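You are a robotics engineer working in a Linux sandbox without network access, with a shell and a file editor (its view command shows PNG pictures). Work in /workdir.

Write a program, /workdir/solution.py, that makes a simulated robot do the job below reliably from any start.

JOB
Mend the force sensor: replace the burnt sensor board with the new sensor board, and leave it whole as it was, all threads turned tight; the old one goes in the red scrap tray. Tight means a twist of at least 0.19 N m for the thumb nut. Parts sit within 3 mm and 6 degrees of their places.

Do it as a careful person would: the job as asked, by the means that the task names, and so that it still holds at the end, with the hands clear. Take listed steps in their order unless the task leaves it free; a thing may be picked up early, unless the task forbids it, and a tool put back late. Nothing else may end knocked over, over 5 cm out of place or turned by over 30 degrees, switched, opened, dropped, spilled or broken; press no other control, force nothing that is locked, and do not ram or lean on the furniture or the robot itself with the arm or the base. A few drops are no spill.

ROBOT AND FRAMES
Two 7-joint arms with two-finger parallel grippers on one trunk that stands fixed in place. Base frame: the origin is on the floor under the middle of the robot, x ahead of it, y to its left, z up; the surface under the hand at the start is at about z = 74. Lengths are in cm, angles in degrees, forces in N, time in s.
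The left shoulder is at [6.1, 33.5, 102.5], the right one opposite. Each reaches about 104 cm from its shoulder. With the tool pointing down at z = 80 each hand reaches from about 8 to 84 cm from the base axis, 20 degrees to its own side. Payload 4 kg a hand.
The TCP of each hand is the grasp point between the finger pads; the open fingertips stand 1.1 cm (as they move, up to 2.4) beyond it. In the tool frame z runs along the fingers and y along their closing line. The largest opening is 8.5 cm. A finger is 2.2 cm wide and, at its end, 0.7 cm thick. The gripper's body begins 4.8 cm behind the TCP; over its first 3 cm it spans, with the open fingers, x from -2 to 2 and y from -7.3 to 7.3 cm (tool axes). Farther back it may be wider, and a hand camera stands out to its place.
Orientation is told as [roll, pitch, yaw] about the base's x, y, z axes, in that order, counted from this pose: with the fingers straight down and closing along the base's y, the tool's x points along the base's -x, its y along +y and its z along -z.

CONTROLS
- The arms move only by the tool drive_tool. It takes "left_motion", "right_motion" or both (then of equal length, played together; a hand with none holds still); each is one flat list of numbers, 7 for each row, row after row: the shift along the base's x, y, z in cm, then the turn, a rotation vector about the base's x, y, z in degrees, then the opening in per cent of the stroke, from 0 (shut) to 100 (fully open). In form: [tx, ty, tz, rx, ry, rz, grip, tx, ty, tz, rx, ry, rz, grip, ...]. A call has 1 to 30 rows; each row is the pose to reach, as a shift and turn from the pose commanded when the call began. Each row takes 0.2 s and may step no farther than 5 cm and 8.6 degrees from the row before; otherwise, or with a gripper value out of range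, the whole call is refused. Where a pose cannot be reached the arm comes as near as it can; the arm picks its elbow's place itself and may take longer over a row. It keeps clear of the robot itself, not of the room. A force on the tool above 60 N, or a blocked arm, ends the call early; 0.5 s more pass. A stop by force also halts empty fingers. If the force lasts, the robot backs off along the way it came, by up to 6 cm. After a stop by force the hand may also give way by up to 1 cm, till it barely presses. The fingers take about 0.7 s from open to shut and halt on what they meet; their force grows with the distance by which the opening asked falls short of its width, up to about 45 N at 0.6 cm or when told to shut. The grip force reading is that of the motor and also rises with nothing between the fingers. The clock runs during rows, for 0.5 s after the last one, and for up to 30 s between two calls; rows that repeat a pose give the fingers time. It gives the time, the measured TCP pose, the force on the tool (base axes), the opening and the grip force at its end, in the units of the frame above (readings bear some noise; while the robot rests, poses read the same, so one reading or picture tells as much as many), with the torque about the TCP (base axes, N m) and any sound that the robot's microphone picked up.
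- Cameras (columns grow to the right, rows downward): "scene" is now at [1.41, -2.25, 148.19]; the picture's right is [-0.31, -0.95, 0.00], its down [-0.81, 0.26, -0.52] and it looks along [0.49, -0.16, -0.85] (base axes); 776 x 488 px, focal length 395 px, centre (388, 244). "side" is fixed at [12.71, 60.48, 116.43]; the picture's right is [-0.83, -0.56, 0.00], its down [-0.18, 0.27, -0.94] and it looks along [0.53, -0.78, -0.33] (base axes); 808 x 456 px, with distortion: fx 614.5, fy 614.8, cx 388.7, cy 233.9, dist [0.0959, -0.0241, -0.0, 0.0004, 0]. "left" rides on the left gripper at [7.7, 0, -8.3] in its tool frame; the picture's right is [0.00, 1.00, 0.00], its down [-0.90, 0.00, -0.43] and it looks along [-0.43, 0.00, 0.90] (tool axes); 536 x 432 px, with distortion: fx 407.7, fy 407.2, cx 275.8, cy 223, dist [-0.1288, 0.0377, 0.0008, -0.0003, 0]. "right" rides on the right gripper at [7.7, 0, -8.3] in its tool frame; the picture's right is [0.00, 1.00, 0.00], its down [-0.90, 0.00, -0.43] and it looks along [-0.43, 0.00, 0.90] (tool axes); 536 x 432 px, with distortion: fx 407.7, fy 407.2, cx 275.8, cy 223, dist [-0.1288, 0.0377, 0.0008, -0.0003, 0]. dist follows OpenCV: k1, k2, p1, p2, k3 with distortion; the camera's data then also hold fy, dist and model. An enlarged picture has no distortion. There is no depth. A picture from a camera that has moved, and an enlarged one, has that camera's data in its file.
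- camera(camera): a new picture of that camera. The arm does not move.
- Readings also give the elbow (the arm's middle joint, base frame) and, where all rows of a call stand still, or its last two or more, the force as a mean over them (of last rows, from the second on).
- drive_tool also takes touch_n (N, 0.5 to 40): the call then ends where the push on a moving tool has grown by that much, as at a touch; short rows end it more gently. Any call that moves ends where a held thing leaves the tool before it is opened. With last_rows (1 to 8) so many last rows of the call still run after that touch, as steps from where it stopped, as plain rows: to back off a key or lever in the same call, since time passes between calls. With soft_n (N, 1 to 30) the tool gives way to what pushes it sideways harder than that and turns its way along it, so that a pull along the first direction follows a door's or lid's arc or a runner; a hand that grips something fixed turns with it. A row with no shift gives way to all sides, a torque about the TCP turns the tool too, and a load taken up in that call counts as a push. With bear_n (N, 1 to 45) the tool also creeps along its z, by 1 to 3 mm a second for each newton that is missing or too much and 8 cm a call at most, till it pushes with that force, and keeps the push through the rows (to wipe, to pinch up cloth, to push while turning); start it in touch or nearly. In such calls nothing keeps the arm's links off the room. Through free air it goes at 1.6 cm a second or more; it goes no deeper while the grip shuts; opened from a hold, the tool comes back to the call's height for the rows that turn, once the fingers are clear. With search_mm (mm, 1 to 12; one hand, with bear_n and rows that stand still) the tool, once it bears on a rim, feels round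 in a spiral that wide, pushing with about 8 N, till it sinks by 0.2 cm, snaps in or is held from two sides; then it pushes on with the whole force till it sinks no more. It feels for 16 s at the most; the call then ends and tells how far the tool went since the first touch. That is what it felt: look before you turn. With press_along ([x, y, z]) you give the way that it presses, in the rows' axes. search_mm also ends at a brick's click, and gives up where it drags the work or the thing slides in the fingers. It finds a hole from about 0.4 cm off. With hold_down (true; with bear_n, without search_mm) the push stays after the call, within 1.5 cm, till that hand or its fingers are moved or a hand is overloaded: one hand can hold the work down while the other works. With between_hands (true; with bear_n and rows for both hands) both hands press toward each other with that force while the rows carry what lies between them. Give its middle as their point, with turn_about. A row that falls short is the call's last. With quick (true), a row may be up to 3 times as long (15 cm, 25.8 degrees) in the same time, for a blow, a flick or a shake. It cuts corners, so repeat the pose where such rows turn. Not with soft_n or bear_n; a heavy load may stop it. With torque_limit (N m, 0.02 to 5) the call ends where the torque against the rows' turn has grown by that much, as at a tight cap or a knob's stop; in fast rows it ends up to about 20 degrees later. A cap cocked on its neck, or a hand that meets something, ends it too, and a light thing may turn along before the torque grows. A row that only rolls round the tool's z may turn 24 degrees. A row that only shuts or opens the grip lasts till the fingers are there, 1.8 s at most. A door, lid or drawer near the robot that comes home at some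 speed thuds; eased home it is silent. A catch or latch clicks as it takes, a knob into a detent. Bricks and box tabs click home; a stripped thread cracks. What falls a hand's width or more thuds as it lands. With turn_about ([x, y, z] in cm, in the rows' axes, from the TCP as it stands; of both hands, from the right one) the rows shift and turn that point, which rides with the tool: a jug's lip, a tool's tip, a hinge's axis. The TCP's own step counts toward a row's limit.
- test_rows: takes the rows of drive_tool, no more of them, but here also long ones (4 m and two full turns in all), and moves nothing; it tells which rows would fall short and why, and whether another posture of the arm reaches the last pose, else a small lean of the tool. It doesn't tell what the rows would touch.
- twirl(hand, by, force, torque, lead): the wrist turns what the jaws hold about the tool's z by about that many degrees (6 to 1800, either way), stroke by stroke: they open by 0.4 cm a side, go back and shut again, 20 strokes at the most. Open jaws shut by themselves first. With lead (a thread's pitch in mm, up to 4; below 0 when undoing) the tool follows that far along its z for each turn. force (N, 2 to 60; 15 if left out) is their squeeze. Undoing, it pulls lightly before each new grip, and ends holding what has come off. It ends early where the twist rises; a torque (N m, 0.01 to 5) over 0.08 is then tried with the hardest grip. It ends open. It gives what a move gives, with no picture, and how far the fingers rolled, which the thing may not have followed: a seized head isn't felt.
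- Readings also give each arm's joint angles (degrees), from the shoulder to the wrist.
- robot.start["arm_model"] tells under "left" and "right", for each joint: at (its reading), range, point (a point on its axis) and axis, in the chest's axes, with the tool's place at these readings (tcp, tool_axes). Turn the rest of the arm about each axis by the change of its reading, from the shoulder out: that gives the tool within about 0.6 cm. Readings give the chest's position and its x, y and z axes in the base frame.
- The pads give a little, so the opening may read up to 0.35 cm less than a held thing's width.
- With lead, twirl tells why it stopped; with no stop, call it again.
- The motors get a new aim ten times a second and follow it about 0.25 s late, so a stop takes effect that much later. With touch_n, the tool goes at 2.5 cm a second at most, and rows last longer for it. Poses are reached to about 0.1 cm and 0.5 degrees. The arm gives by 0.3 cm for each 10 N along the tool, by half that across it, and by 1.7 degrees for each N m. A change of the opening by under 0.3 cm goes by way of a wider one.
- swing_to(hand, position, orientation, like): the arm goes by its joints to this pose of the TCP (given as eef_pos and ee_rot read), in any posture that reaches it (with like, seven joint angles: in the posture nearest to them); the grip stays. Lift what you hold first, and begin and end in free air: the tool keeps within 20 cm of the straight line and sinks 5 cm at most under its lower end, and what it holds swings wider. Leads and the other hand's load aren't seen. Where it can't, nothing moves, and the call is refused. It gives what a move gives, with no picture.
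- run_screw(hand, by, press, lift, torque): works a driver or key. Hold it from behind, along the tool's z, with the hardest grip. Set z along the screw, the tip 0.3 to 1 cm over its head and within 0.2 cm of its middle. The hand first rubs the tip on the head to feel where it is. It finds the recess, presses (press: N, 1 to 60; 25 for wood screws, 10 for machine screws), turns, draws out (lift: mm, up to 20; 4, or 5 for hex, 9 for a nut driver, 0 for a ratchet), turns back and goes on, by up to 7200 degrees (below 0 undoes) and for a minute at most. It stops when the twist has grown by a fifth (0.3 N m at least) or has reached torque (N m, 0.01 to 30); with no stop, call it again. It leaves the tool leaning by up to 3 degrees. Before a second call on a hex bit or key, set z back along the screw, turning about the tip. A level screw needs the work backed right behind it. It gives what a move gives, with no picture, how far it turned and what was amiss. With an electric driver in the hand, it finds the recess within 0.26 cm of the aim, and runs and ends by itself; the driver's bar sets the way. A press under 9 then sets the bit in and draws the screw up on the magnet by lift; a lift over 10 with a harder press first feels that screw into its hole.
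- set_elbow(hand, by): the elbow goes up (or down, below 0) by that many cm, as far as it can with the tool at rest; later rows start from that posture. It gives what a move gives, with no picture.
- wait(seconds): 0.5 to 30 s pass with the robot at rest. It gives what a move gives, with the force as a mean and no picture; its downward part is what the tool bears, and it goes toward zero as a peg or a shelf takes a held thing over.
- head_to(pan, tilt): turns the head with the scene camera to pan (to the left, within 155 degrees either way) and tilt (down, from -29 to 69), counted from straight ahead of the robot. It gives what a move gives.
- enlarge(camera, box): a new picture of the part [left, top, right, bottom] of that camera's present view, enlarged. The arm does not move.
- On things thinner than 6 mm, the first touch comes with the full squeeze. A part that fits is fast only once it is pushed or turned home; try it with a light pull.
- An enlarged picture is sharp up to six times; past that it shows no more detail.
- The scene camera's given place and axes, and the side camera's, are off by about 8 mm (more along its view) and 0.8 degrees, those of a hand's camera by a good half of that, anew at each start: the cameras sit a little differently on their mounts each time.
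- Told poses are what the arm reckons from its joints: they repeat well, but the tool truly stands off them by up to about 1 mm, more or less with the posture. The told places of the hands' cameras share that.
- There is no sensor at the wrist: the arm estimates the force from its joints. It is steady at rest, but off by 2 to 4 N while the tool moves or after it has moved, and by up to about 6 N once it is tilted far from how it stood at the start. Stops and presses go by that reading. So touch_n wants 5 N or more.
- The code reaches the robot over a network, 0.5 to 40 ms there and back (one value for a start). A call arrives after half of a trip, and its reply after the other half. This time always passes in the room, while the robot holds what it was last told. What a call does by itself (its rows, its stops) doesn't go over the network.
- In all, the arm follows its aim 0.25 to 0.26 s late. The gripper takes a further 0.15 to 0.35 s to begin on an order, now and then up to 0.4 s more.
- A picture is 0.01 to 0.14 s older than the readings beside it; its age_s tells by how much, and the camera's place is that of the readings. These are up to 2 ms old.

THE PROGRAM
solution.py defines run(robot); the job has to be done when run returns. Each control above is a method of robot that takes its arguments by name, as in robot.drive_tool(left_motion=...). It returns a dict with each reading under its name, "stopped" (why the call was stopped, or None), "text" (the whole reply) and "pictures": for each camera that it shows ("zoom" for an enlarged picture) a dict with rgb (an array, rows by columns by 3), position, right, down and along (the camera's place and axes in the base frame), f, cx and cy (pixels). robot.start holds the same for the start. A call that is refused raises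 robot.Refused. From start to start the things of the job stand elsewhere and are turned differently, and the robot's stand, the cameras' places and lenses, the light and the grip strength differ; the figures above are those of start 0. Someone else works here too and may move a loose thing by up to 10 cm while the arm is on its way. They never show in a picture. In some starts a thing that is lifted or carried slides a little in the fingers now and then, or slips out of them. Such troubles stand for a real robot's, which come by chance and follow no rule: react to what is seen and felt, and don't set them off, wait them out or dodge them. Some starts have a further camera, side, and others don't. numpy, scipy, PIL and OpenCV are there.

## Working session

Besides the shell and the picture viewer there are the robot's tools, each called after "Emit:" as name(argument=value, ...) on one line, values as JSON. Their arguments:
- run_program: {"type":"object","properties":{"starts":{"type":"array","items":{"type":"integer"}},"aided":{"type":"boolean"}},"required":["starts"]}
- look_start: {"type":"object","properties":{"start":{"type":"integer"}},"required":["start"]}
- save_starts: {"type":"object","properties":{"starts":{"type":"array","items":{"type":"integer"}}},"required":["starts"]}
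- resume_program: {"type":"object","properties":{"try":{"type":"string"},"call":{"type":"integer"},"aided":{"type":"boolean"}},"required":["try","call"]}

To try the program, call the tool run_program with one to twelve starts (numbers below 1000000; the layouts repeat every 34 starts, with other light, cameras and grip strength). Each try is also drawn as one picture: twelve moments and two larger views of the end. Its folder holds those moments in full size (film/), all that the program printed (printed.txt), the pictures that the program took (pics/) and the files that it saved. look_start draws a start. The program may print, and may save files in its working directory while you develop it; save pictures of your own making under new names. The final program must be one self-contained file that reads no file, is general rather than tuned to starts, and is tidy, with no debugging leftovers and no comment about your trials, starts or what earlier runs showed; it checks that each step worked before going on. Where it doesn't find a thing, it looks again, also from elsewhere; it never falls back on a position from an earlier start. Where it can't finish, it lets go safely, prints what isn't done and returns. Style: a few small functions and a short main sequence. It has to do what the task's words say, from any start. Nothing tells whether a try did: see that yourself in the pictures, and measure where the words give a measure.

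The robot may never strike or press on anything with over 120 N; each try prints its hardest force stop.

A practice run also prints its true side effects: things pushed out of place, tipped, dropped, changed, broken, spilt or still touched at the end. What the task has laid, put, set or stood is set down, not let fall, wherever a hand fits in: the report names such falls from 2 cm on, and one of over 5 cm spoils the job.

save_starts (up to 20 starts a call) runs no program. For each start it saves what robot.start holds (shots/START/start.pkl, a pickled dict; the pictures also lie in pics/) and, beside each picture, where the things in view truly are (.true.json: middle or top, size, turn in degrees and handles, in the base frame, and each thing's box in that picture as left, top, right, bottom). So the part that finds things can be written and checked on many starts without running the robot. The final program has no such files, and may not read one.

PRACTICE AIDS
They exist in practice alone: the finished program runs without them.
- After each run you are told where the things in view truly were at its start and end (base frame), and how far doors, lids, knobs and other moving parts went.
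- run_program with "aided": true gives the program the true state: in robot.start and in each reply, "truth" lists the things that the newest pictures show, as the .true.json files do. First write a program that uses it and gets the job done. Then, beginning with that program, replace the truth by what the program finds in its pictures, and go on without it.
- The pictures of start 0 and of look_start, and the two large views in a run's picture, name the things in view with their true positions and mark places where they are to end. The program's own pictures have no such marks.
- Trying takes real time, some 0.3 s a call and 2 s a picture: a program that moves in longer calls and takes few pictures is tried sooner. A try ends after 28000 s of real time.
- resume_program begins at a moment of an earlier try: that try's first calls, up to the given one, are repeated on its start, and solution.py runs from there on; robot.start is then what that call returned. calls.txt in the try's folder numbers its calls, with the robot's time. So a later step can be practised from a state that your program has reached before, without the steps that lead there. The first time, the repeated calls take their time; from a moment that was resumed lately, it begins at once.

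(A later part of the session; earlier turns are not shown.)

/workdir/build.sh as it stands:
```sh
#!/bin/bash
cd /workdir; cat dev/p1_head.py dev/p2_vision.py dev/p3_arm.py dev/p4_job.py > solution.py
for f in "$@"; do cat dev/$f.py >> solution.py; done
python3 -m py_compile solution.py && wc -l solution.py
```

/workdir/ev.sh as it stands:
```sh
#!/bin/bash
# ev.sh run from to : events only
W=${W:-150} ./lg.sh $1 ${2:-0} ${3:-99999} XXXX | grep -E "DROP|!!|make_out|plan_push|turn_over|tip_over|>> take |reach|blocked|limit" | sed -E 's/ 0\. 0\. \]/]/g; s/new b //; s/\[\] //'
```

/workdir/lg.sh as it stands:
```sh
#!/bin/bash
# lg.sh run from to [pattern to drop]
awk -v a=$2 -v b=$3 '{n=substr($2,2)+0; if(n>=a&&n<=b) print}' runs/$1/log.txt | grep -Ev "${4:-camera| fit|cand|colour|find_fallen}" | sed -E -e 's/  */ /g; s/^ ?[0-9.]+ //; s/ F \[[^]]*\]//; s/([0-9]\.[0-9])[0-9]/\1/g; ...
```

Emit:
run_program(starts=[18,20,16,3], aided=true)

```text
start 18: the program ran to its end; ended at 561 s after 284 calls; force stops 0; side effects: none; picture: runs/024_start18/film.png
truly, at the start (base frame, cm): new sensor board middle [56.5, -16.5, 74.5], turned -34.0 degrees; spacer frame middle [54.5, 0.0, 78.5], turned -90.0 degrees; measuring cross middle [54.5, 0.0, 79.6], turned -90.0 degrees; dust seal middle [54.5, 0.0, 80.6], turned -90.0 degrees; tool plate middle [54.5, 0.0, 82.0], turned -90.0 degrees; thumb nut middle [54.5, 3.8, 83.0], turned -90.0 degrees; thumb nut middle [54.5, -3.8, 83.0], turned -90.0 degrees; burnt sensor board middle [54.5, 0.0, 77.5], turned -90.0 degrees; red scrap tray top [66.0, 30.0, 74.4], turned -90.0 degrees; sensor housing middle [54.5, 0.0, 78.5], turned -90.0 degrees; red scrap tray middle [66.0, 30.0, 75.5], turned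 -90.0 degrees
truly, at the end (base frame, cm): new sensor board middle [50.0, 19.0, 74.5], turned -90.0 degrees; spacer frame middle [54.5, 0.0, 78.5], turned -90.0 degrees; measuring cross middle [54.5, 0.0, 79.6], turned -90.0 degrees; dust seal middle [54.5, 0.0, 80.6], turned -90.0 degrees; tool plate middle [54.5, 0.0, 82.0], turned -90.0 degrees; thumb nut middle [54.5, 3.8, 83.0], turned -90.0 degrees; thumb nut middle [54.5, -3.8, 83.0], turned -90.0 degrees; burnt sensor board middle [54.5, 0.0, 77.5], turned -90.0 degrees; red scrap tray top [66.0, 30.0, 74.4], turned -90.0 degrees; red scrap tray middle [66.0, 30.0, 75.5], turned -90.0 degrees; tennis ball middle [71.2, -34.2, 77.7], turned -91.0 degrees
real 564

start 20: the program ran to its end; ended at 445 s after 203 calls; force stops 0; side effects: none; picture: runs/024_start20/film.png
truly, at the start (base frame, cm): new sensor board middle [77.3, -24.2, 74.5], turned -149.0 degrees; spacer frame middle [69.5, -10.0, 78.5], turned -90.0 degrees; measuring cross middle [69.5, -10.0, 79.6], turned -90.0 degrees; dust seal middle [69.5, -10.0, 80.6], turned -90.0 degrees; tool plate middle [69.5, -10.0, 82.0], turned -90.0 degrees; thumb nut middle [69.5, -6.2, 83.0], turned -90.0 degrees; thumb nut middle [69.5, -13.8, 83.0], turned -90.0 degrees; burnt sensor board middle [69.5, -10.0, 77.5], turned -90.0 degrees; red scrap tray top [81.0, 20.0, 74.4], turned -90.0 degrees; sensor housing middle [69.5, -10.0, 78.5], turned -90.0 degrees; tennis ball middle [79.6, -44.0, 77.7], turned -64.0 degrees
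truly, at the end (base frame, cm): new sensor board middle [81.8, -4.6, 74.5], turned 71.0 degrees; spacer frame middle [69.5, -10.0, 78.5], turned -90.0 degrees; measuring cross middle [69.5, -10.0, 79.6], turned -90.0 degrees; dust seal middle [69.5, -10.0, 80.6], turned -90.0 degrees; tool plate middle [69.5, -10.0, 82.0], turned -90.0 degrees; thumb nut middle [69.5, -6.2, 83.0], turned -90.0 degrees; thumb nut middle [69.5, -13.8, 83.0], turned -90.0 degrees; burnt sensor board middle [69.5, -10.0, 77.5], turned -90.0 degrees; red scrap tray top [81.0, 20.0, 74.4], turned -90.0 degrees
436s #198 Setback: the new sensor board slipped out of the fingers
438s #200 Setback: stopped in row 1 (right hand): the held thing left the tool; the commanded pose is now the measured one
real 420

start 16: the program crashed; ended at 120 s after 53 calls; force stops 0; side effects: none; picture: runs/024_start16/film.png
truly, at the start (base frame, cm): new sensor board middle [75.0, -12.7, 74.5], turned 14.0 degrees; spacer frame middle [64.5, 0.0, 78.5], turned -90.0 degrees; measuring cross middle [64.5, 0.0, 79.6], turned -90.0 degrees; dust seal middle [64.5, 0.0, 80.6], turned -90.0 degrees; tool plate middle [64.5, 0.0, 82.0], turned -90.0 degrees; thumb nut middle [64.5, 3.8, 83.0], turned -90.0 degrees; thumb nut middle [64.5, -3.8, 83.0], turned -90.0 degrees; burnt sensor board middle [64.5, 0.0, 77.5], turned -90.0 degrees; red scrap tray top [76.0, 30.0, 74.4], turned -90.0 degrees; sensor housing middle [64.5, 0.0, 78.5], turned -90.0 degrees; tennis ball middle [73.4, -25.8, 77.7], turned -71.0 degrees
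truly, at the end (base frame, cm): new sensor board middle [55.7, 3.9, 74.5], turned 83.0 degrees; spacer frame middle [64.5, 0.0, 78.5], turned -90.0 degrees; measuring cross middle [64.5, 0.0, 79.6], turned -90.0 degrees; dust seal middle [64.5, 0.0, 80.6], turned -90.0 degrees; tool plate middle [64.5, 0.0, 82.0], turned -90.0 degrees; thumb nut middle [64.5, 3.8, 83.0], turned -90.0 degrees; thumb nut middle [64.5, -3.8, 83.0], turned -90.0 degrees; burnt sensor board middle [64.5, 0.0, 77.5], turned -90.0 degrees; red scrap tray top [76.0, 30.0, 74.4], turned -90.0 degrees; sensor housing middle [64.5, 0.0, 78.5], turned -90.0 degrees; tennis ball middle [73.4, -25.8, 77.7], turned -71.0 degrees; white dish middle [73.4, -25.8, 75.2], turned -71.0 degrees; red scrap tray middle [76.0, 30.0, 75.5], turned -90.0 degrees; leaflet middle [96.6, -17.3, 87.3], turned -83.0 degrees
Traceback (most recent call last):
  File "solution.py", line 1347, in run
    t=_time.time(); _run(_R(robot)); _print('real',round(_time.time()-t))
                    ~~~~^^^^^^^^^^^
  File "solution.py", line 1360, in _run
    b.travel(P); _log('DROP',x,y,yaw); a.load=None; a.set_opening(7); b.places[BOARD]=P
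    ~~~~~~~~^^^
  File "solution.py", line 672, in travel
    self.arm.travel(target, self.cruise)
    ~~~~~~~~~~~~~~~^^^^^^^^^^^^^^^^^^^^^
  File "solution.py", line 524, in travel
    self.go(*[self.reachable(at_height(p, height)) for p in ends], self.reachable(target))
    ~~~~~~~^^^^^^^^^^^^^^^^^^^^^^^^^^^^^^^^^^^^^^^^^^^^^^^^^^^^^^^^^^^^^^^^^^^^^^^^^^^^^^^
  File "solution.py", line 515, in go
    touched = self.drive([(hand, self.opening) for hand in path[:30]], **options)
  File "solution.py", line 494, in drive
    raise Setback(f"the {self.load.name} slipped out of the fingers")
<run_path>.Setback: the new sensor board slipped out of the fingers

start 3: the program ran to its end; ended at 511 s after 277 calls; force stops 0; side effects: none; picture: runs/024_start3/film.png
truly, at the start (base frame, cm): new sensor board middle [51.2, -23.6, 74.5], turned -80.0 degrees; spacer frame middle [54.5, 5.0, 78.5], turned -90.0 degrees; measuring cross middle [54.5, 5.0, 79.6], turned -90.0 degrees; dust seal middle [54.5, 5.0, 80.6], turned -90.0 degrees; tool plate middle [54.5, 5.0, 82.0], turned -90.0 degrees; thumb nut middle [54.5, 8.8, 83.0], turned -90.0 degrees; thumb nut middle [54.5, 1.2, 83.0], turned -90.0 degrees; burnt sensor board middle [54.5, 5.0, 77.5], turned -90.0 degrees; red scrap tray top [66.0, 35.0, 74.4], turned -90.0 degrees; tennis ball middle [63.6, -26.7, 77.7], turned -58.0 degrees; sensor housing middle [54.5, 5.0, 78.5], turned -90.0 degrees; white dish middle [63.6, -26.7, 75.2], turned -58.0 degrees; red scrap tray middle [66.0, 35.0, 75.5], turned -90.0 degrees; leaflet middle [87.7, -5.2, 87.3], turned -91.0 degrees
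truly, at the end (base frame, cm): new sensor board middle [46.7, 1.6, 74.5], turned 104.0 degrees; spacer frame middle [54.5, 5.0, 78.5], turned -90.0 degrees; measuring cross middle [54.5, 5.0, 79.6], turned -90.0 degrees; dust seal middle [54.5, 5.0, 80.6], turned -90.0 degrees; tool plate middle [54.5, 5.0, 82.0], turned -90.0 degrees; thumb nut middle [54.5, 8.8, 83.0], turned -90.0 degrees; thumb nut middle [54.5, 1.2, 83.0], turned -90.0 degrees; burnt sensor board middle [54.5, 5.0, 77.5], turned -90.0 degrees; red scrap tray top [66.0, 35.0, 74.4], turned -90.0 degrees; tennis ball middle [63.6, -26.7, 77.7], turned -58.0 degrees; red scrap tray middle [66.0, 35.0, 75.5], turned -90.0 degrees; white dish middle [63.6, -26.7, 75.2], turned -58.0 degrees
real 508
```

```bash
cd /workdir; for s in 18 20 3; do echo == $s; ./ev.sh 024_start$s | grep -vE "take .*G\(0\.|DROP" | cut -c1-125; done;  W=200 ./lg.sh 024_start20 190 200 'camera| fit|cand|colour'
```

```text
== 18
#49 make_out -> [[36.3 2.1 74.0 -4.6]2] [([36.4 2.1 74.5] 176.0 180)]
#53 >> turn_over 
#81 make_out -> [[49.7 18.9 73.9 88.1]0] [([49.8 18.9 74.5] -91.0 0)]
#102 make_out -> [[ 48.1 -1.5 74.5 90.2 -0.0 -10.3]0] [([48.0 -1.6 75.2] -88.0 13)]
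#102 >> take [ 48.1 -1.5 74.5 90.2 -0.0 -10.3] G(40.1 [ 47.7 -1.5 76.7 90.2 -0.0 -10.3] 7.0)
#102 plan_push [ 48.1 -1.5 74.5 90.2 -0.0 -10.3] -> [-0.8[ 52.3 -7.4 77.9 -138.8 16. 0. ][-0.6 0.7 0. ]4] 
#116 make_out -> [[47.0 -0.9 73.8 88.1]0] [([47.1 -1.0 74.5] -91.0 0)]
#118 >> take [47.0 -0.9 73.9 88.2] G(40.1 [47.0 -0.9 76.1 88.2] 7.0)
#118 plan_push [47.0 -0.9 73.9 88.2] -> [-0.3[ 48.4 -9.2 76.8 -165.9 16. 0. ][-0.2 0.9 0. ]8] 
#142 make_out -> [[47.3 -0.7 73.9 89.7]0] [([47.3 -0.7 74.5] -89.0 0)]
#144 >> take [47.2 -0.6 73.9 90.0] G(40.1 [47.2 -0.6 76.1 90.0] 7.0)
#144 plan_push [47.2 -0.6 73.9 90.0] -> [-0.3[ 48.3 7.6 76.8 167.4 16. 0. ][-0.2 -0.9 0. ]8] 
#168 make_out -> [[46.8 0.1 74.0 83.8]0] [([46.9 0.1 74.5] -95.0 0)]
#170 >> take [46.8 0.1 73.9 84.1] G(40.2 [46.8 0.1 76.1 84.1] 7.0)
#170 plan_push [46.8 0.1 73.9 84.1] -> [-0.2[ 48.4 -7.7 76.8 -163.7 16. -0. ][-0.2 0.9 0. ]4] 
#180 >> take [45.4 5.0 73.9 83.7] G(6.4 [45.3 5.0 76.2 83.7 0. -3. ] 6.5)
#209 make_out -> [[46.9 2.0 74.5 76.1 -2.6 -8.1 ]0] [([46.9 2.0 75.1] -102.0 10)]
#209 >> take [46.9 2.0 74.5 76.1 -2.6 -8.1 ] G(40.2 [46.6 2. 76.6 76.1 -2.6 -8.1 ] 7.0)
#209 plan_push [46.9 2.0 74.5 76.1 -2.6 -8.1 ] -> [-0.3[ 51.9 7.9 77.9 134.9 16. 0. ][-0.7 -0.7 0. ]4] 
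#223 make_out -> [[46.6 1.9 73.9 77.1]0] [([46.6 1.9 74.5] -102.0 0)]
#225 >> take [46.5 1.9 73.9 77.2] G(40.2 [46.5 1.9 76.1 77.2] 7.0)
#225 plan_push [46.5 1.9 73.9 77.2] -> [-0.2[ 49.5 9.8 76.8 154.6 16. 0. ][-0.4 -0.9 0. ]4] 
#233 >> take [44.8 -2.5 73.9 80.4] G(4.0 [44.6 -3.7 76.1 80.4] 6.5)
#262 make_out -> [[60.6 -5.3 74.6 86.8 -0.4 12.1]0] [([60.8 -5.4 75.2] -93.0 14)]
#262 >> take [60.6 -5.3 74.6 86.8 -0.4 12.1] G(8.6 [ 61.0 -7.0 76.9 -93.1 16.4 -12.1] 7.0)
#282 make_out -> [[ 49.9 19.0 73.9 -91.1]0] [([50.0 19.0 74.5] -90.0 0)]
== 20
#50 make_out -> [[ 63.4 -9.8 74.6 -86.4 -0.7 14.1]0] [([63.3 -9.9 75.2] -87.0 14)]
#50 >> take [ 63.4 -9.8 74.6 -86.4 -0.7 14.1] G(40.2 [ 62.9 -9.8 76.7 -86.4 -0.7 14.1] 7.0)
#50 plan_push [ 63.4 -9.8 74.6 -86.4 -0.7 14.1] -> [-0.9[ 66.0 -2.4 78.0 155.6 16. 0. ][-0.4 -0.9 0. ]8] 
#64 make_out -> [[ 62.1 -10.9 73.8 -89.5]0] [([62.1 -11.0 74.5] -90.0 0)]
#66 >> take [ 62.1 -10.9 73.9 90.3] G(40.2 [ 62.1 -10.9 76.1 -89.6] 7.0)
#66 plan_push [ 62.1 -10.9 73.9 90.3] -> [-0.3[ 63.7 -19.1 76.8 -163.8 16. 0. ][-0.2 0.9 0. ]8] 
#90 make_out -> [[ 59.3 -10.1 73.8 75.9]2] [([59.3 -10.1 74.5] -104.0 180)]
#90 >> take [ 59.3 -10.1 73.8 75.9] G(2.5 [ 59.5 -9.2 76.2 -104.0 8. 0. ] 7.0)
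#110 make_out -> [[ 64.7 -30.5 73.8 -90.1]2] [([64.7 -30.5 74.5] -90.0 180)]
#114 >> turn_over 
#142 make_out -> [[ 50.5 -18.5 73.8 90.0]0] [([50.5 -18.5 74.5] 90.0 0)]
#166 make_out -> [[76.9 -8.5 73.8 84.4]0] [([76.9 -8.6 74.5] 84.0 0)]
#168 >> take [76.8 -8.5 73.9 84.1] G(45.0 [ 76.8 -9.1 76.3 -95.8 16. 0. ] 7.0)
#168 plan_push [76.8 -8.5 73.9 84.1] -> [-0.3[ 75.5 -16.9 76.6 171.0][0.1 0.9 0. ]8] 
#174 >> take [78.1 0.1 73.9 86.1] G(40.8 [ 78.0 -0.3 76.5 -93.8 16. 3. ] 7.0)
#174 plan_push [78.1 0.1 73.9 86.1] -> [0.0[ 75.3 7.9 76.8 -164.8 16. 0. ][ 0.2 -0.9 0. ]4] 
#180 >> take [79.1 -4.4 73.9 80.5] G(44.6 [ 79.3 -2.6 76.5 -99.4 16. 3. ] 7.0)
#180 plan_push [79.1 -4.4 73.9 80.5] -> [0.1[ 77.1 3.5 76.8 -170.4 16. 0. ][ 0.1 -0.9 0. ]4] 
#186 >> take [79.6 -9.0 73.9 74.8] G(42.1 [ 80.1 -7.2 76.3 -105.1 16. 0. ] 7.0)
#186 plan_push [79.6 -9.0 73.9 74.8] -> [0.0[ 76.1 -16.6 76.6 155.3][0.4 0.9 0. ]4] 
#194 >> take [81.6 -4.5 73.9 76.0] G(37.4 [ 80.8 -7.3 76.5 -103.9 16. 3. ] 7.0)
#198 !! Setback: the slipped out of the fingers
#200 !! Setback: stopped in row 1 (right hand): the held thing left the tool; the commanded pose is now the measured one
== 3
#34 >> take [ 51.2 -23.6 74.0 100.4] G(1.8 [ 51.2 -23.6 76.1 100.4] 7.0)
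#50 make_out -> [[ 47.9 7.8 74.7 96. 1.4 -12.2]0] [([47.8 7.9 75.2] -84.0 12)]
#50 >> take [ 47.9 7.8 74.7 96. 1.4 -12.2] G(12.1 [ 47.1 10.7 77. 96. 17.4 -12.2] 7.0)
#71 make_out -> [[ 46.5 27.4 74.0 -90.3]0] [([46.5 27.4 74.5] -90.0 0)]
#91 make_out -> [[47.1 8.9 74.7 52.2 -5.9 -7. ]0] [([47.0 9.0 75.2] -127.0 9)]
#91 >> take [47.1 8.9 74.7 52.2 -5.9 -7. ] G(6.6 [ 45.8 7.8 76.9 52.2 -13.9 -7. ] 6.5)
#111 make_out -> [[49.2 25.2 74.0 90.0]0] [([49.2 25.3 74.5] -90.0 0)]
#132 make_out -> [[ 49.6 22.0 76.8 142.0 126.0 89.8]2] [([49.0 22.0 76.9] 88.0 90)]
#132 plan_push [ 49.6 22.0 76.8 142.0 126.0 89.8] -> [-0.9[ 46.6 22.1 81.0 178.0][ 1. -0.0 0. ]4] 
#147 make_out -> [[ 52.1 21.9 74.0 -91.7]0] [([52.0 21.9 74.5] 88.0 0)]
#167 make_out -> [[ 60.9 7.5 74.7 -77.5 2.4 -11.5]0] [([61.0 7.6 75.2] 102.0 12)]
#167 >> take [ 60.9 7.5 74.7 -77.5 2.4 -11.5] G(40.1 [ 61.4 7.5 76.8 102.4 -2.4 11.5] 7.0)
#167 plan_push [ 60.9 7.5 74.7 -77.5 2.4 -11.5] -> [-0.7[ 57.1 14.8 77.9 -152.4][ 0.4 -0.8 0. ]8] 
#182 make_out -> [[ 62.3 5.8 74.0 -80.0]0] [([62.2 5.9 74.5] 100.0 0)]
#184 >> take [62.3 5.8 74.0 99.9] G(40.1 [62.3 5.8 76.1 99.9] 7.0)
#184 plan_push [62.3 5.8 74.0 99.9] -> [-0.2[ 59.9 14. 76.7 -163.7][ 0.2 -0.9 0. ]4] 
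#192 >> take [63.7 0.9 74.0 98.6] G(4.0 [63.8 -0.2 76.1 98.6] 6.5)
#221 make_out -> [[63.3 3.1 74.6 44.2 5.2 4.4]0] [([63.3 3.2 75.1] 45.0 7)]
#241 make_out -> [[ 49.2 25.2 74.0 -90.1]0] [([49.2 25.3 74.5] 90.0 0)]
#261 make_out -> [[ 49.2 -0.7 74.9 -70.2 -5. 12.8]0] [([49.0 -0.7 75.4] 109.0 14)]
#261 >> take [ 49.2 -0.7 74.9 -70.2 -5. 12.8] G(40.1 [ 48.7 -0.7 77.0 109.7 5. -12.8] 7.0)
#261 plan_push [ 49.2 -0.7 74.9 -70.2 -5. 12.8] -> [-0.6[ 54.1 -7.2 78.4 -142.7][-0.6 0.8 0. ]8] 
#275 make_out -> [[ 46.7 1.5 74.0 -75.6]0] [([46.7 1.6 74.5] 104.0 0)]
#190 drive r 6 [78.8 -10.5 88.2] [-6.4 7.2 154.8] w 0.0 34.5 j [7 15 -41]
#190 >> pick new b
#191 drive r 13 [80.4 -8.1 88.3] [11.8 7.9 -104.3] w 8.5 0.0 j [-2 17 56]
#192 recognise new b -> [81.6 -4.5 73.9 76.0 0. 0. ] [([81.6 -4.5 74.5] 76.0 0)]
#193 drive r 5 [80.9 -7.4 79.5] [5.1 17.0 -102.4] w 7.0 0.1 j [-8 17 64]
#194 recognise new b -> [81.6 -4.5 73.9 76.0 0. 0. ] [([81.6 -4.5 74.5] 76.0 0)]
#194 >> take new b [81.6 -4.5 73.9 76.0 0. 0. ] G(37.4 [ 80.8 -7.3 76.5 -103.9 16. 3. ] 7.0)
#195 drive r 1 [80.7 -7.9 78.6] [4.5 16.8 -102.5] w 7.0 0.1 j [-8 18 65]
#196 drive r 8 {'touch_n': 8} [80.7 -7.3 76.2] [3.0 15.9 -103.4] w 7.0 0.1 j [-8 3 63]
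#197 drive r 1 [80.7 -7.3 76.2] [2.9 15.9 -103.4] w 5.8 42.4 j [-8 3 63]
#198 drive r 6 {'touch_n': 20} [80.6 -7.2 79.3] [3.2 15.8 -103.4] w 0.0 34.5 j [-1 2 62] stopped in row 6 (right hand): the held thing left the tool; the commanded pose is now the measured one
#198 !! Setback: the new b slipped out of the fingers
#198 >> recover 
#199 wait {'seconds': 1}
#200 drive r 5 [80.5 -7.2 79.1] [3.1 15.8 -103.5] w 0.0 34.7 j [-2 2 62] stopped in row 1 (right hand): the held thing left the tool; the commanded pose is now the measured one
#200 !! Setback: stopped in row 1 (right hand): the held thing left the tool; the commanded pose is now the measured one
#200 >> recover 
```

```bash
cd /workdir && ./build.sh && wc -l solution.py && cat dev/p1_head.py
```

```text
1293 solution.py
1293 solution.py
"""Mend the force sensor: take it apart, swap the burnt board for the new one, build it up again.

Poses are 4 x 4 matrices in the base frame (cm).  A thing's frame lies in the middle of its
underside, x along its length and z up.  A hand's frame lies at the TCP: the fingers point
along -z and close along y, and the camera stands on the -x side.
"""
from collections import namedtuple
from contextlib import suppress
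from copy import deepcopy
from functools import cached_property, lru_cache
from itertools import pairwise, product

import cv2
import numpy as np
from numpy.linalg import inv, norm
from scipy.ndimage import map_coordinates
from scipy.optimize import differential_evolution
from scipy.spatial.transform import Rotation

# ---------------------------------------------------------------- the things

# An upright prism around (x, 0): a rectangle of half sides a, b, grown by the radius r.
Solid = namedtuple("Solid", "colour a b r bottom top x holes", defaults=(0.0, ()))
Thing = namedtuple("Thing", "name width height solids")

STUDS = (-3.8, 3.8)
STUD_TOP = 9.0
PITCH = 0.125
THREAD_DEGREES = 2260
TRAY_FLOOR = 0.4


def plate(name, colour, width, height, holes=(), on_top=()):
    holes = tuple(holes) + tuple((x, 0, 0.5) for x in STUDS)
    return Thing(name, width, height, (*on_top, Solid(colour, 2.6, 0, width / 2 - 0.02, 0, height, 0, holes)))


BURNT = plate("burnt sensor board", "brown", 5.8, 1.0)
BOARD = plate("new sensor board", "green", 5.8, 1.0, on_top=[Solid("black", 0.62, 0.62, 0.05, 1.0, 1.0)])
SPACER = plate("spacer frame", "black", 5.2, 1.0, [(0, 0, 1.82)])
CROSS = plate("measuring cross", "yellow", 5.8, 1.2, [(x, y, 0.9) for x in (-1.3, 1.3) for y in (-1.3, 1.3)],
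              [Solid("orange", 0.28, 0.16, 0.02, 1.2, 1.2, x) for x in (-1.3, 1.3)])
SEAL = plate("dust seal", "red", 5.2, 0.9, [(0, 0, 1.62)])
COVER = plate("tool plate", "silver", 5.6, 1.0, on_top=[Solid("silver", 0, 0, 1.35, 1.0, 1.8)])
KNURL = Solid("black", 0, 0, 1.25, 0.4, 1.8)
COLLAR = Solid("black", 0, 0, 0.78, 0, 0.4)
NUTS = {Thing(f"{which} thumb nut", 2.6, 1.8, (KNURL,)): x for which, x in zip(("first", "second"), STUDS)}
TRAY = Thing("scrap tray", 11.5, 3.0, (Solid("red", 7.3, 4.55, 1.2, 2.99, 3.0),))
HOUSING = Thing("sensor housing", 6.2, 3.0, (Solid("yellow", 2.6, 0, 3.08, 1, 3), Solid("black", 6.9, 4.1, 0.1, 0, 1)))


def raised(solid, by, x=0.0):
    return solid._replace(bottom=solid.bottom + by, top=solid.top + by, x=x)


def level_of(parts):
    """The height of the housing with these parts on it."""
    return HOUSING.height + sum(part.height for part in parts if part not in NUTS)


def sensor_solids(parts):
    """The solids of the housing with these parts on it, from the top down."""
    solids = list(HOUSING.solids)
    for k, part in enumerate(parts):
        if part not in NUTS:
            solids = [raised(solid, level_of(parts[:k])) for solid in part.solids] + solids
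    return [raised(KNURL, level_of(parts), x) if nut in parts else Solid("silver", 0, 0, 0.3, STUD_TOP, STUD_TOP, x)
            for nut, x in NUTS.items()] + solids


OLD_PARTS = [BURNT, SPACER, CROSS, SEAL, COVER, *NUTS]
# What the whole sensor is known by from afar: the nuts, the tool plate and the base plate.
SENSOR_MARKS = [sensor_solids(OLD_PARTS)[k] for k in (0, 1, 3, -1)]


# ---------------------------------------------------------------- geometry

def pose(x=0.0, y=0.0, z=0.0, yaw=0.0, pitch=0.0, roll=0.0):
    matrix = np.eye(4)
    matrix[:3, :3] = Rotation.from_euler("yxz", [pitch, roll, yaw], degrees=True).as_matrix()
    matrix[:3, 3] = x, y, z
    return matrix


def leaning(x, y, z, yaw, *lean):
    """The upright pose, leant by a rotation vector about the base's x and y."""
    matrix = pose(x, y, z, yaw)
    matrix[:3, :3] = Rotation.from_rotvec([*lean, 0], degrees=True).as_matrix() @ matrix[:3, :3]
    return matrix


def yaw_of(matrix):
    return np.degrees(np.arctan2(-matrix[0, 1], matrix[1, 1]))


def tilt_of(matrix):
    return np.degrees(np.arccos(np.clip(matrix[2, 2], -1, 1)))


def wrap(angle):
    return (angle + 180) % 360 - 180


def apart(one, other):
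    """The level distance between two poses."""
    return norm(one[:2, 3] - other[:2, 3])


def at_height(matrix, z):
    return pose(z=z - matrix[2, 3]) @ matrix


def upright(matrix):
    return pose(*matrix[:3, 3], yaw_of(matrix))


def between(start, end, share):
    """The pose at that share of the way from one pose to another."""
    step = inv(start) @ end
    step[:3, :3] = Rotation.from_rotvec(share * Rotation.from_matrix(step[:3, :3]).as_rotvec()).as_matrix()
    step[:3, 3] *= share
    return start @ step


def moved(matrix, points):
    return np.asarray(points, float) @ matrix[:3, :3].T + matrix[:3, 3]


@lru_cache(maxsize=None)
def outline(a, b, r, z, x=0.0, y=0.0):
    """Points round a rounded rectangle at the height z, and their outward normals."""
    points, normals = [], []
    corners = np.array([(a, b), (-a, b), (-a, -b), (a, -b), (a, b)], float)
    for k in range(4):
        arc = np.linspace(k, k + 1, int(4 + 4 * r), endpoint=False) * np.pi / 2
        count = int(3 * norm(corners[k + 1] - corners[k]))
        angles = np.r_[arc, np.full(count, (k + 1) * np.pi / 2)]
        core = np.vstack([np.tile(corners[k], (len(arc), 1)),
                          np.linspace(corners[k], corners[k + 1], count, endpoint=False)])
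        normals.append(np.c_[np.cos(angles), np.sin(angles), np.zeros(len(angles))])
        points.append(np.c_[core + (x, y), np.full(len(core), z)] + r * normals[-1])
    return np.vstack(points), np.vstack(normals)


def hull_points(solid):
    return np.vstack([outline(solid.a, solid.b, solid.r, z, solid.x)[0] for z in (solid.bottom, solid.top)])


def lowest_of(thing, place):
    return moved(place, hull_points(thing.solids[-1]))[:, 2].min()


def outside(solid, place, points):
    """How far these points of the table lie outside the solid's footprint; below 0 within it."""
    x, y = np.moveaxis((points - place[:2, 3]) @ upright(place)[:2, :2] - (solid.x, 0), -1, 0)
    x, y = np.abs(x) - solid.a, np.abs(y) - solid.b
    return np.hypot(x.clip(0), y.clip(0)) + np.maximum(x, y).clip(max=0) - solid.r


def fingertip(opening):
    """How far the fingertips stand beyond the TCP."""
    return float(np.interp(opening, [0, 2.6, 3.6, 5.2, 5.8, 7.0, 8.5], [2.4, 2.38, 2.3, 2.06, 1.95, 1.63, 1.1]))
```

```bash
cd /workdir && cat dev/p2_vision.py
```

```text
# ---------------------------------------------------------------- seeing

CELL = 0.3
MAP = np.dstack(np.meshgrid(np.arange(15, 100, CELL), np.arange(-65, 65, CELL)))


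class View:
    """A picture with its camera's pose; `mount` corrects the told pose."""

    def __init__(self, picture, mount):
        self.rgb = cv2.GaussianBlur(picture["rgb"].astype(np.float32), (0, 0), 0.8)
        self.told = np.eye(4)
        self.told[:3] = np.transpose([picture[key] for key in ("right", "down", "along", "position")])
        self.mount = mount
        self.focal = np.array([picture["f"], picture.get("fy", picture["f"])])
        self.centre = np.array([picture["cx"], picture["cy"]])
        self.dist = picture.get("dist", np.zeros(5))
        self.clear = np.ones(self.rgb.shape[:2], np.uint8)

    @property
    def eye(self):
        return (self.told @ self.mount)[:3, 3]

    def project(self, points):
        local = moved(inv(self.told @ self.mount), points)
        x, y = np.moveaxis(local[..., :2] / np.maximum(local[..., 2:], 0.5), -1, 0).clip(-3, 3)
        k1, k2, p1, p2, k3 = self.dist
        rr = x * x + y * y
        radial = 1 + rr * (k1 + rr * (k2 + rr * k3))
        bent = np.stack([x * radial + 2 * p1 * x * y + p2 * (rr + 2 * x * x),
                         y * radial + 2 * p2 * x * y + p1 * (rr + 2 * y * y)], -1)
        return bent * self.focal + self.centre

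    def hide(self, points, mask=None):
        """Strike out what the convex body with these corners covers."""
        hull = cv2.convexHull(np.round(self.project(points)).astype(np.int32))
        cv2.fillConvexPoly(self.clear if mask is None else mask, hull, 0)

    @cached_property
    def colours(self):
        """A mask for each colour, with the light judged by the blue table."""
        logs = np.log(self.rgb + 4)
        red, blue, light = logs[..., 0] - logs[..., 1], logs[..., 2] - logs[..., 1], self.rgb.mean(2) / 110
        table = (blue - red > 0.27) & (blue > 0.1) & (light > 0.4)
        if table.mean() > 0.03:
            red, blue = red - np.median(red[table]) - 0.2, blue - np.median(blue[table]) + 0.25
            light /= np.median(light[table])
        table = (blue - red > 0.25) & (blue > 0.08) & (light > 0.3)
        grey = ~table & (np.abs(red) < 0.2) & (blue > -0.2)
        glare = grey & (light > 1.3) & (self.rgb[..., 1] > 170)
        masks = dict(table=table, black=grey & (light < 0.72), silver=grey & (light > 0.55),
                     green=(red < -0.25) & (blue < -0.08), red=(red > 0.6) & (blue > -0.45),
                     yellow=glare | (red > -0.12) & (red < 0.6) & (blue < np.where(light > 1.1, -0.15, -0.45)),
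                     brown=(red > 0.13) & (red < 0.6) & (blue > -0.55) & (blue < -0.08) & (light < 0.9))
        return {name: mask.astype(np.float32) for name, mask in masks.items()}

    def keep_to_table(self):
        """Strike out all that lies beyond the table's edges."""
        table = cv2.morphologyEx(self.colours["table"].astype(np.uint8), cv2.MORPH_OPEN, np.ones((9, 9), np.uint8))
        patches = [c for c in cv2.findContours(table, cv2.RETR_EXTERNAL, cv2.CHAIN_APPROX_SIMPLE)[0]
                   if cv2.contourArea(c) > 0.05 * table.sum()]
        if patches:
            self.clear &= cv2.fillConvexPoly(0 * table, cv2.convexHull(np.vstack(patches)), 1)

    def from_above(self, mask, z):
        """A mask of the picture, laid on the MAP at the height z."""
        return sample(mask * self.clear, self.project(np.dstack([MAP, np.full(MAP.shape[:2], z)])))


def sample(image, pixels, order=1):
    if image.ndim == 3:
        return np.stack([sample(channel, pixels) for channel in np.moveaxis(image, -1, 0)], -1)
    return map_coordinates(image, [pixels[..., 1], pixels[..., 0]], order=order)


def at_cells(chart, points):
    """The values that a chart of the MAP has at these points."""
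    return sample(chart, (points[..., :2] - MAP[0, 0]) / CELL)


def spacing(free):
    """For each cell of the MAP, the distance to the nearest one that is not free."""
    return cv2.distanceTransform(cv2.medianBlur((free > 0.5).astype(np.uint8), 7), cv2.DIST_L2, 5) * CELL


def alike(colour, solid):
    """Whether that solid may be taken for something of this colour."""
    both = {colour, solid.colour}
    return len(both) == 1 or both == {"silver", "yellow"} or both == {"silver", "black"} and solid.r < 1


def visible_edges(view, solids, place):
    """Points and tangents, in the thing's frame, of the edges that the view shows."""
    eye = moved(inv(place), view.eye)
    clear, points, normals = view.clear.copy(), [], []
    for s in solids:
        near, far = (s.top, s.bottom) if eye[2] > s.bottom else (s.bottom, s.top)
        rims = [outline(s.a, s.b, s.r, near, s.x)] + [outline(0, 0, r, near, s.x + x, y) for x, y, r in s.holes]
        foot, out = outline(s.a, s.b, s.r, far, s.x)
        facing = np.sum((eye - foot) * out, 1) * (s.top - s.bottom) > 1
        if s.colour == "black" and not s.a:
            rims = [(rims[0][0][~facing], out[~facing])]
        inner = cv2.erode(clear, np.ones((7, 7), np.uint8), borderValue=0)
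        for rim, normal in rims + [(foot[facing], out[facing])]:
            shown = sample(inner, view.project(moved(place, rim)), 0) > 0
            points.append(rim[shown])
            normals.append(normal[shown])
        view.hide(moved(place, hull_points(s)), clear)
    return np.vstack(points), np.cross([0, 0, 1], np.vstack(normals))


def match_edges(view, solids, place, reach):
    """For each edge point the picture's edge within `reach` pixels: point, pixel, normal, contrast."""
    points, tangents = visible_edges(view, solids, place)
    pixels = view.project(moved(place, points))
    along = view.project(moved(place, points + 0.01 * tangents)) - pixels
    along /= norm(along, axis=1, keepdims=True)
    across = along[:, ::-1] * (1, -1)
    steps = np.arange(-reach - 1, reach + 1.01, 0.25)
    line = pixels[:, None] + steps[:, None] * across[:, None]
    profile = sum(sample(view.rgb, line + side * along[:, None]) for side in (-2, 0, 2)) / 3
    contrast = norm(profile[:, 8:] - profile[:, :-8], axis=2)
    contrast *= sample(view.clear, line[:, 8:], 0) * sample(view.clear, line[:, :-8], 0)
    peaks = (contrast[:, 1:-1] >= contrast[:, 2:]) & (contrast[:, 1:-1] > contrast[:, :-2])
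    contrast, steps = contrast[:, 1:-1] * peaks, steps[5:-5]
    best = np.argmax(contrast / (contrast + 25) * np.exp(-(steps / reach) ** 2), axis=1)
    return points, pixels + steps[best, None] * across, across, contrast[np.arange(len(best)), best]


FLAT = (3, 3, 0, 30, 0, 0)
CLOSE = (7, 5, 3, 2, 2)
MOUNT_ERROR = (0.4, 0.4, 0.7, 0.45, 0.45, 0.45)


def fit(views, solids, place, play=FLAT, mount_play=(0,) * 6, reaches=(10, 10, 7, 5, 3, 2, 2), seeds=()):
    """Fit the thing's edges to the pictures; gives its pose and the share of its edges that were found.

    `play` and `mount_play` tell how far the thing and the camera's mount may be off, in the terms of pose().
    `seeds` are poses at which each picture by itself seems to show the thing."""
    spread, state, mount = np.r_[play, mount_play], np.zeros(12), views[0].mount

    def apply(state):
        for view in views:
            view.mount = mount @ pose(*(state * spread)[6:])
        return place @ pose(*(state * spread)[:6])

    def misses(state):
        at = apply(state)
        return np.concatenate([np.sum((view.project(moved(at, points)) - pixels) * across, 1)
                               for view, (points, pixels, across, _) in zip(views, matches)])

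    for reach in reaches:
        matches = ([match_edges(view, solids, seed, 3) for view, seed in zip(views, seeds)]
                   or [match_edges(view, solids, apply(state), reach) for view in views])
        contrast, seeds = np.concatenate([match[3] for match in matches]), ()
        for _ in range(3):
            miss = misses(state)
            slope = np.transpose([(misses(state + 1e-4 * step) - miss) / 1e-4 if free else 0 * miss
                                  for step, free in zip(np.eye(12), spread)])
            weight = contrast ** 2 / (contrast ** 2 + 200) / (1 + (3 * miss / reach) ** 2) / reach
            state -= np.linalg.solve(slope.T * weight @ slope + np.eye(12), slope.T * weight @ miss + state)
    found = (np.abs(misses(state)) < 1.6) & (contrast > 7)
    return apply(state), found.sum() / max(len(found), 25)


def best_fit(views, solids, starts, *args, **options):
    return max((fit(views, solids, start, *args, **options) for start in starts), key=lambda result: result[1])


def edge_share(views, solids, place):
    """How much of these solids' edges the pictures show just there."""
    return fit(views, solids, place, (0.04, 0.04, 0.04, 0, 0, 0), reaches=(3, 2))[1]


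def colour_share(view, solid, place):
    """How much of the solid's top face, as far as it is in view, has the right colour."""
    pixels = view.project(moved(place, outline(solid.a, solid.b, solid.r - 0.35, solid.top, solid.x)[0]))
    shown = sample(view.clear, pixels, 0)
    return sample(view.colours[solid.colour], pixels) @ shown / max(shown.sum(), 10)


def templates(solid, yaw):
    """Weights on the MAP's cells for a solid's face and for the band around it."""
    half = int((abs(solid.x) + np.hypot(solid.a, solid.b) + solid.r + 1.5) / CELL)
    cells, place = np.dstack(np.meshgrid(*2 * [np.arange(-half, half + 1) * CELL])), pose(yaw=yaw)
    distance = outside(solid, place, cells)
    face, band = distance < 0, (distance > 0.2) & (distance < 1.3)
    for x, y, r in solid.holes:
        face &= norm(cells - place[:2, :2] @ (x, y), axis=2) > r
    return face / face.sum(), band / band.sum()


def candidates(view, solids, z, near=None, least=0.3):
    """Level poses at the height z where the picture has the solids' colours and shapes, the best first."""
    yaws = range(0, 180, 10) if any(s.a for s in solids) else [0 if near is None else yaw_of(near)]
    scores = np.ones((len(yaws), *MAP.shape[:2]), np.float32)
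    for solid in solids:
        own, table = (view.from_above(view.colours[colour], z + solid.top) for colour in (solid.colour, "table"))
        for score, yaw in zip(scores, yaws):
            face, band = templates(solid, yaw)
            inside, around = cv2.filter2D(own - table / 2, -1, face), cv2.filter2D(table / 2 - own, -1, band)
            score *= (inside.clip(0) * (1 + around).clip(0) / 1.5) ** (1 / len(solids))
    best, found = scores.max(0), []
    best[best < least] = 0
    if near is not None:
        best /= 1 + norm(MAP - near[:2, 3], axis=2) / 20
    while best.max() > 0 and len(found) < 4:
        cell = np.unravel_index(best.argmax(), best.shape)
        found.append(pose(*MAP[cell], z, yaws[scores[:, cell[0], cell[1]].argmax()]))
        best[norm(MAP - MAP[cell], axis=2) < 1.5 * (solids[-1].a + solids[-1].r)] = 0
    return found


def likeness(view, colour, surroundings):
    """For each pixel, from -1 to 1, how much it speaks for a thing of that colour among these (solid, pose)."""
    gain = plain = (2 * view.colours[colour] - 1) * view.clear
    for solid, place in surroundings[::-1]:
        region = np.ones_like(view.clear)
        view.hide(moved(place, hull_points(solid)), region)
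        gain = np.where(region, gain, plain.clip(-0.3, 0.1 if alike(colour, solid) else 1))
    return gain


def enclosed(integral, polygons):
    """The sum of an image over each polygon, by its integral image, and each polygon's area."""
    corners = (polygons + 0.5).clip(0, np.array(integral.shape[::-1]) - 1)
    following = np.roll(corners, -1, axis=1)
    corners[..., 0] = following[..., 0] = (corners[..., 0] + following[..., 0]) / 2
    area = np.sum(corners[..., 0] * (following - corners)[..., 1], axis=1)
    return np.sign(area) * [np.sum(sample(integral, following) - sample(integral, corners), axis=1), area]


def search_pose(views, gains, solid, space):
    """The pose of the solid's middle, near one of the points in `space`, at which its silhouettes gather
    most of the gains; None if none fits."""
    votes = sum(np.sqrt(sample(cv2.GaussianBlur(gain.clip(0), (0, 0), 8 * solid.r), view.project(space)))
                for view, gain in zip(views, gains))
    bounds = [*(space[votes.argmax(), :, None] + np.array([-1, 1]) * (solid.a + solid.r)),
              (-100, 100), (-100, 100), (-90, 90) if solid.a else (0, 0)]
    integrals, half = [cv2.integral(gain) for gain in gains], (solid.top - solid.bottom) / 2

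    def gather(states, grow=0.0):
        turns = Rotation.from_euler("yxz", states[[4, 5, 3]].T, degrees=True).as_matrix()
        middles, sums = states[:3].T[:, None], 0
        rims = [(1, outline(solid.a, solid.b, solid.r + grow, 0))]
        rims += [(-1, outline(0, 0, r, 0, x, y)) for x, y, r in solid.holes if r > 1]
        for (view, integral), (sign, (points, normals)) in product(zip(views, integrals), rims):
            eye = (view.eye - middles) @ turns
            ends = -sign * half * np.tanh(np.sum((eye - points) * normals, 2) * np.sign(eye[..., 2]) / 2)
            pixels = view.project((points + ends[..., None] * (0, 0, 1)) @ turns.transpose(0, 2, 1) + middles)
            sums += sign * enclosed(integral, pixels)
        return sums

    best = differential_evolution(lambda states: -gather(states)[0], bounds, popsize=50, maxiter=100, tol=1e-3,
                                  seed=0, polish=False, vectorized=True, updating="deferred").x
    (total, area), (wider, _) = gather(best[:, None]), gather(best[:, None], 0.6)
    return pose(*best) if total > 0.2 * area and 1.25 * total > wider and area > 1500 * solid.r ** 2 else None
```

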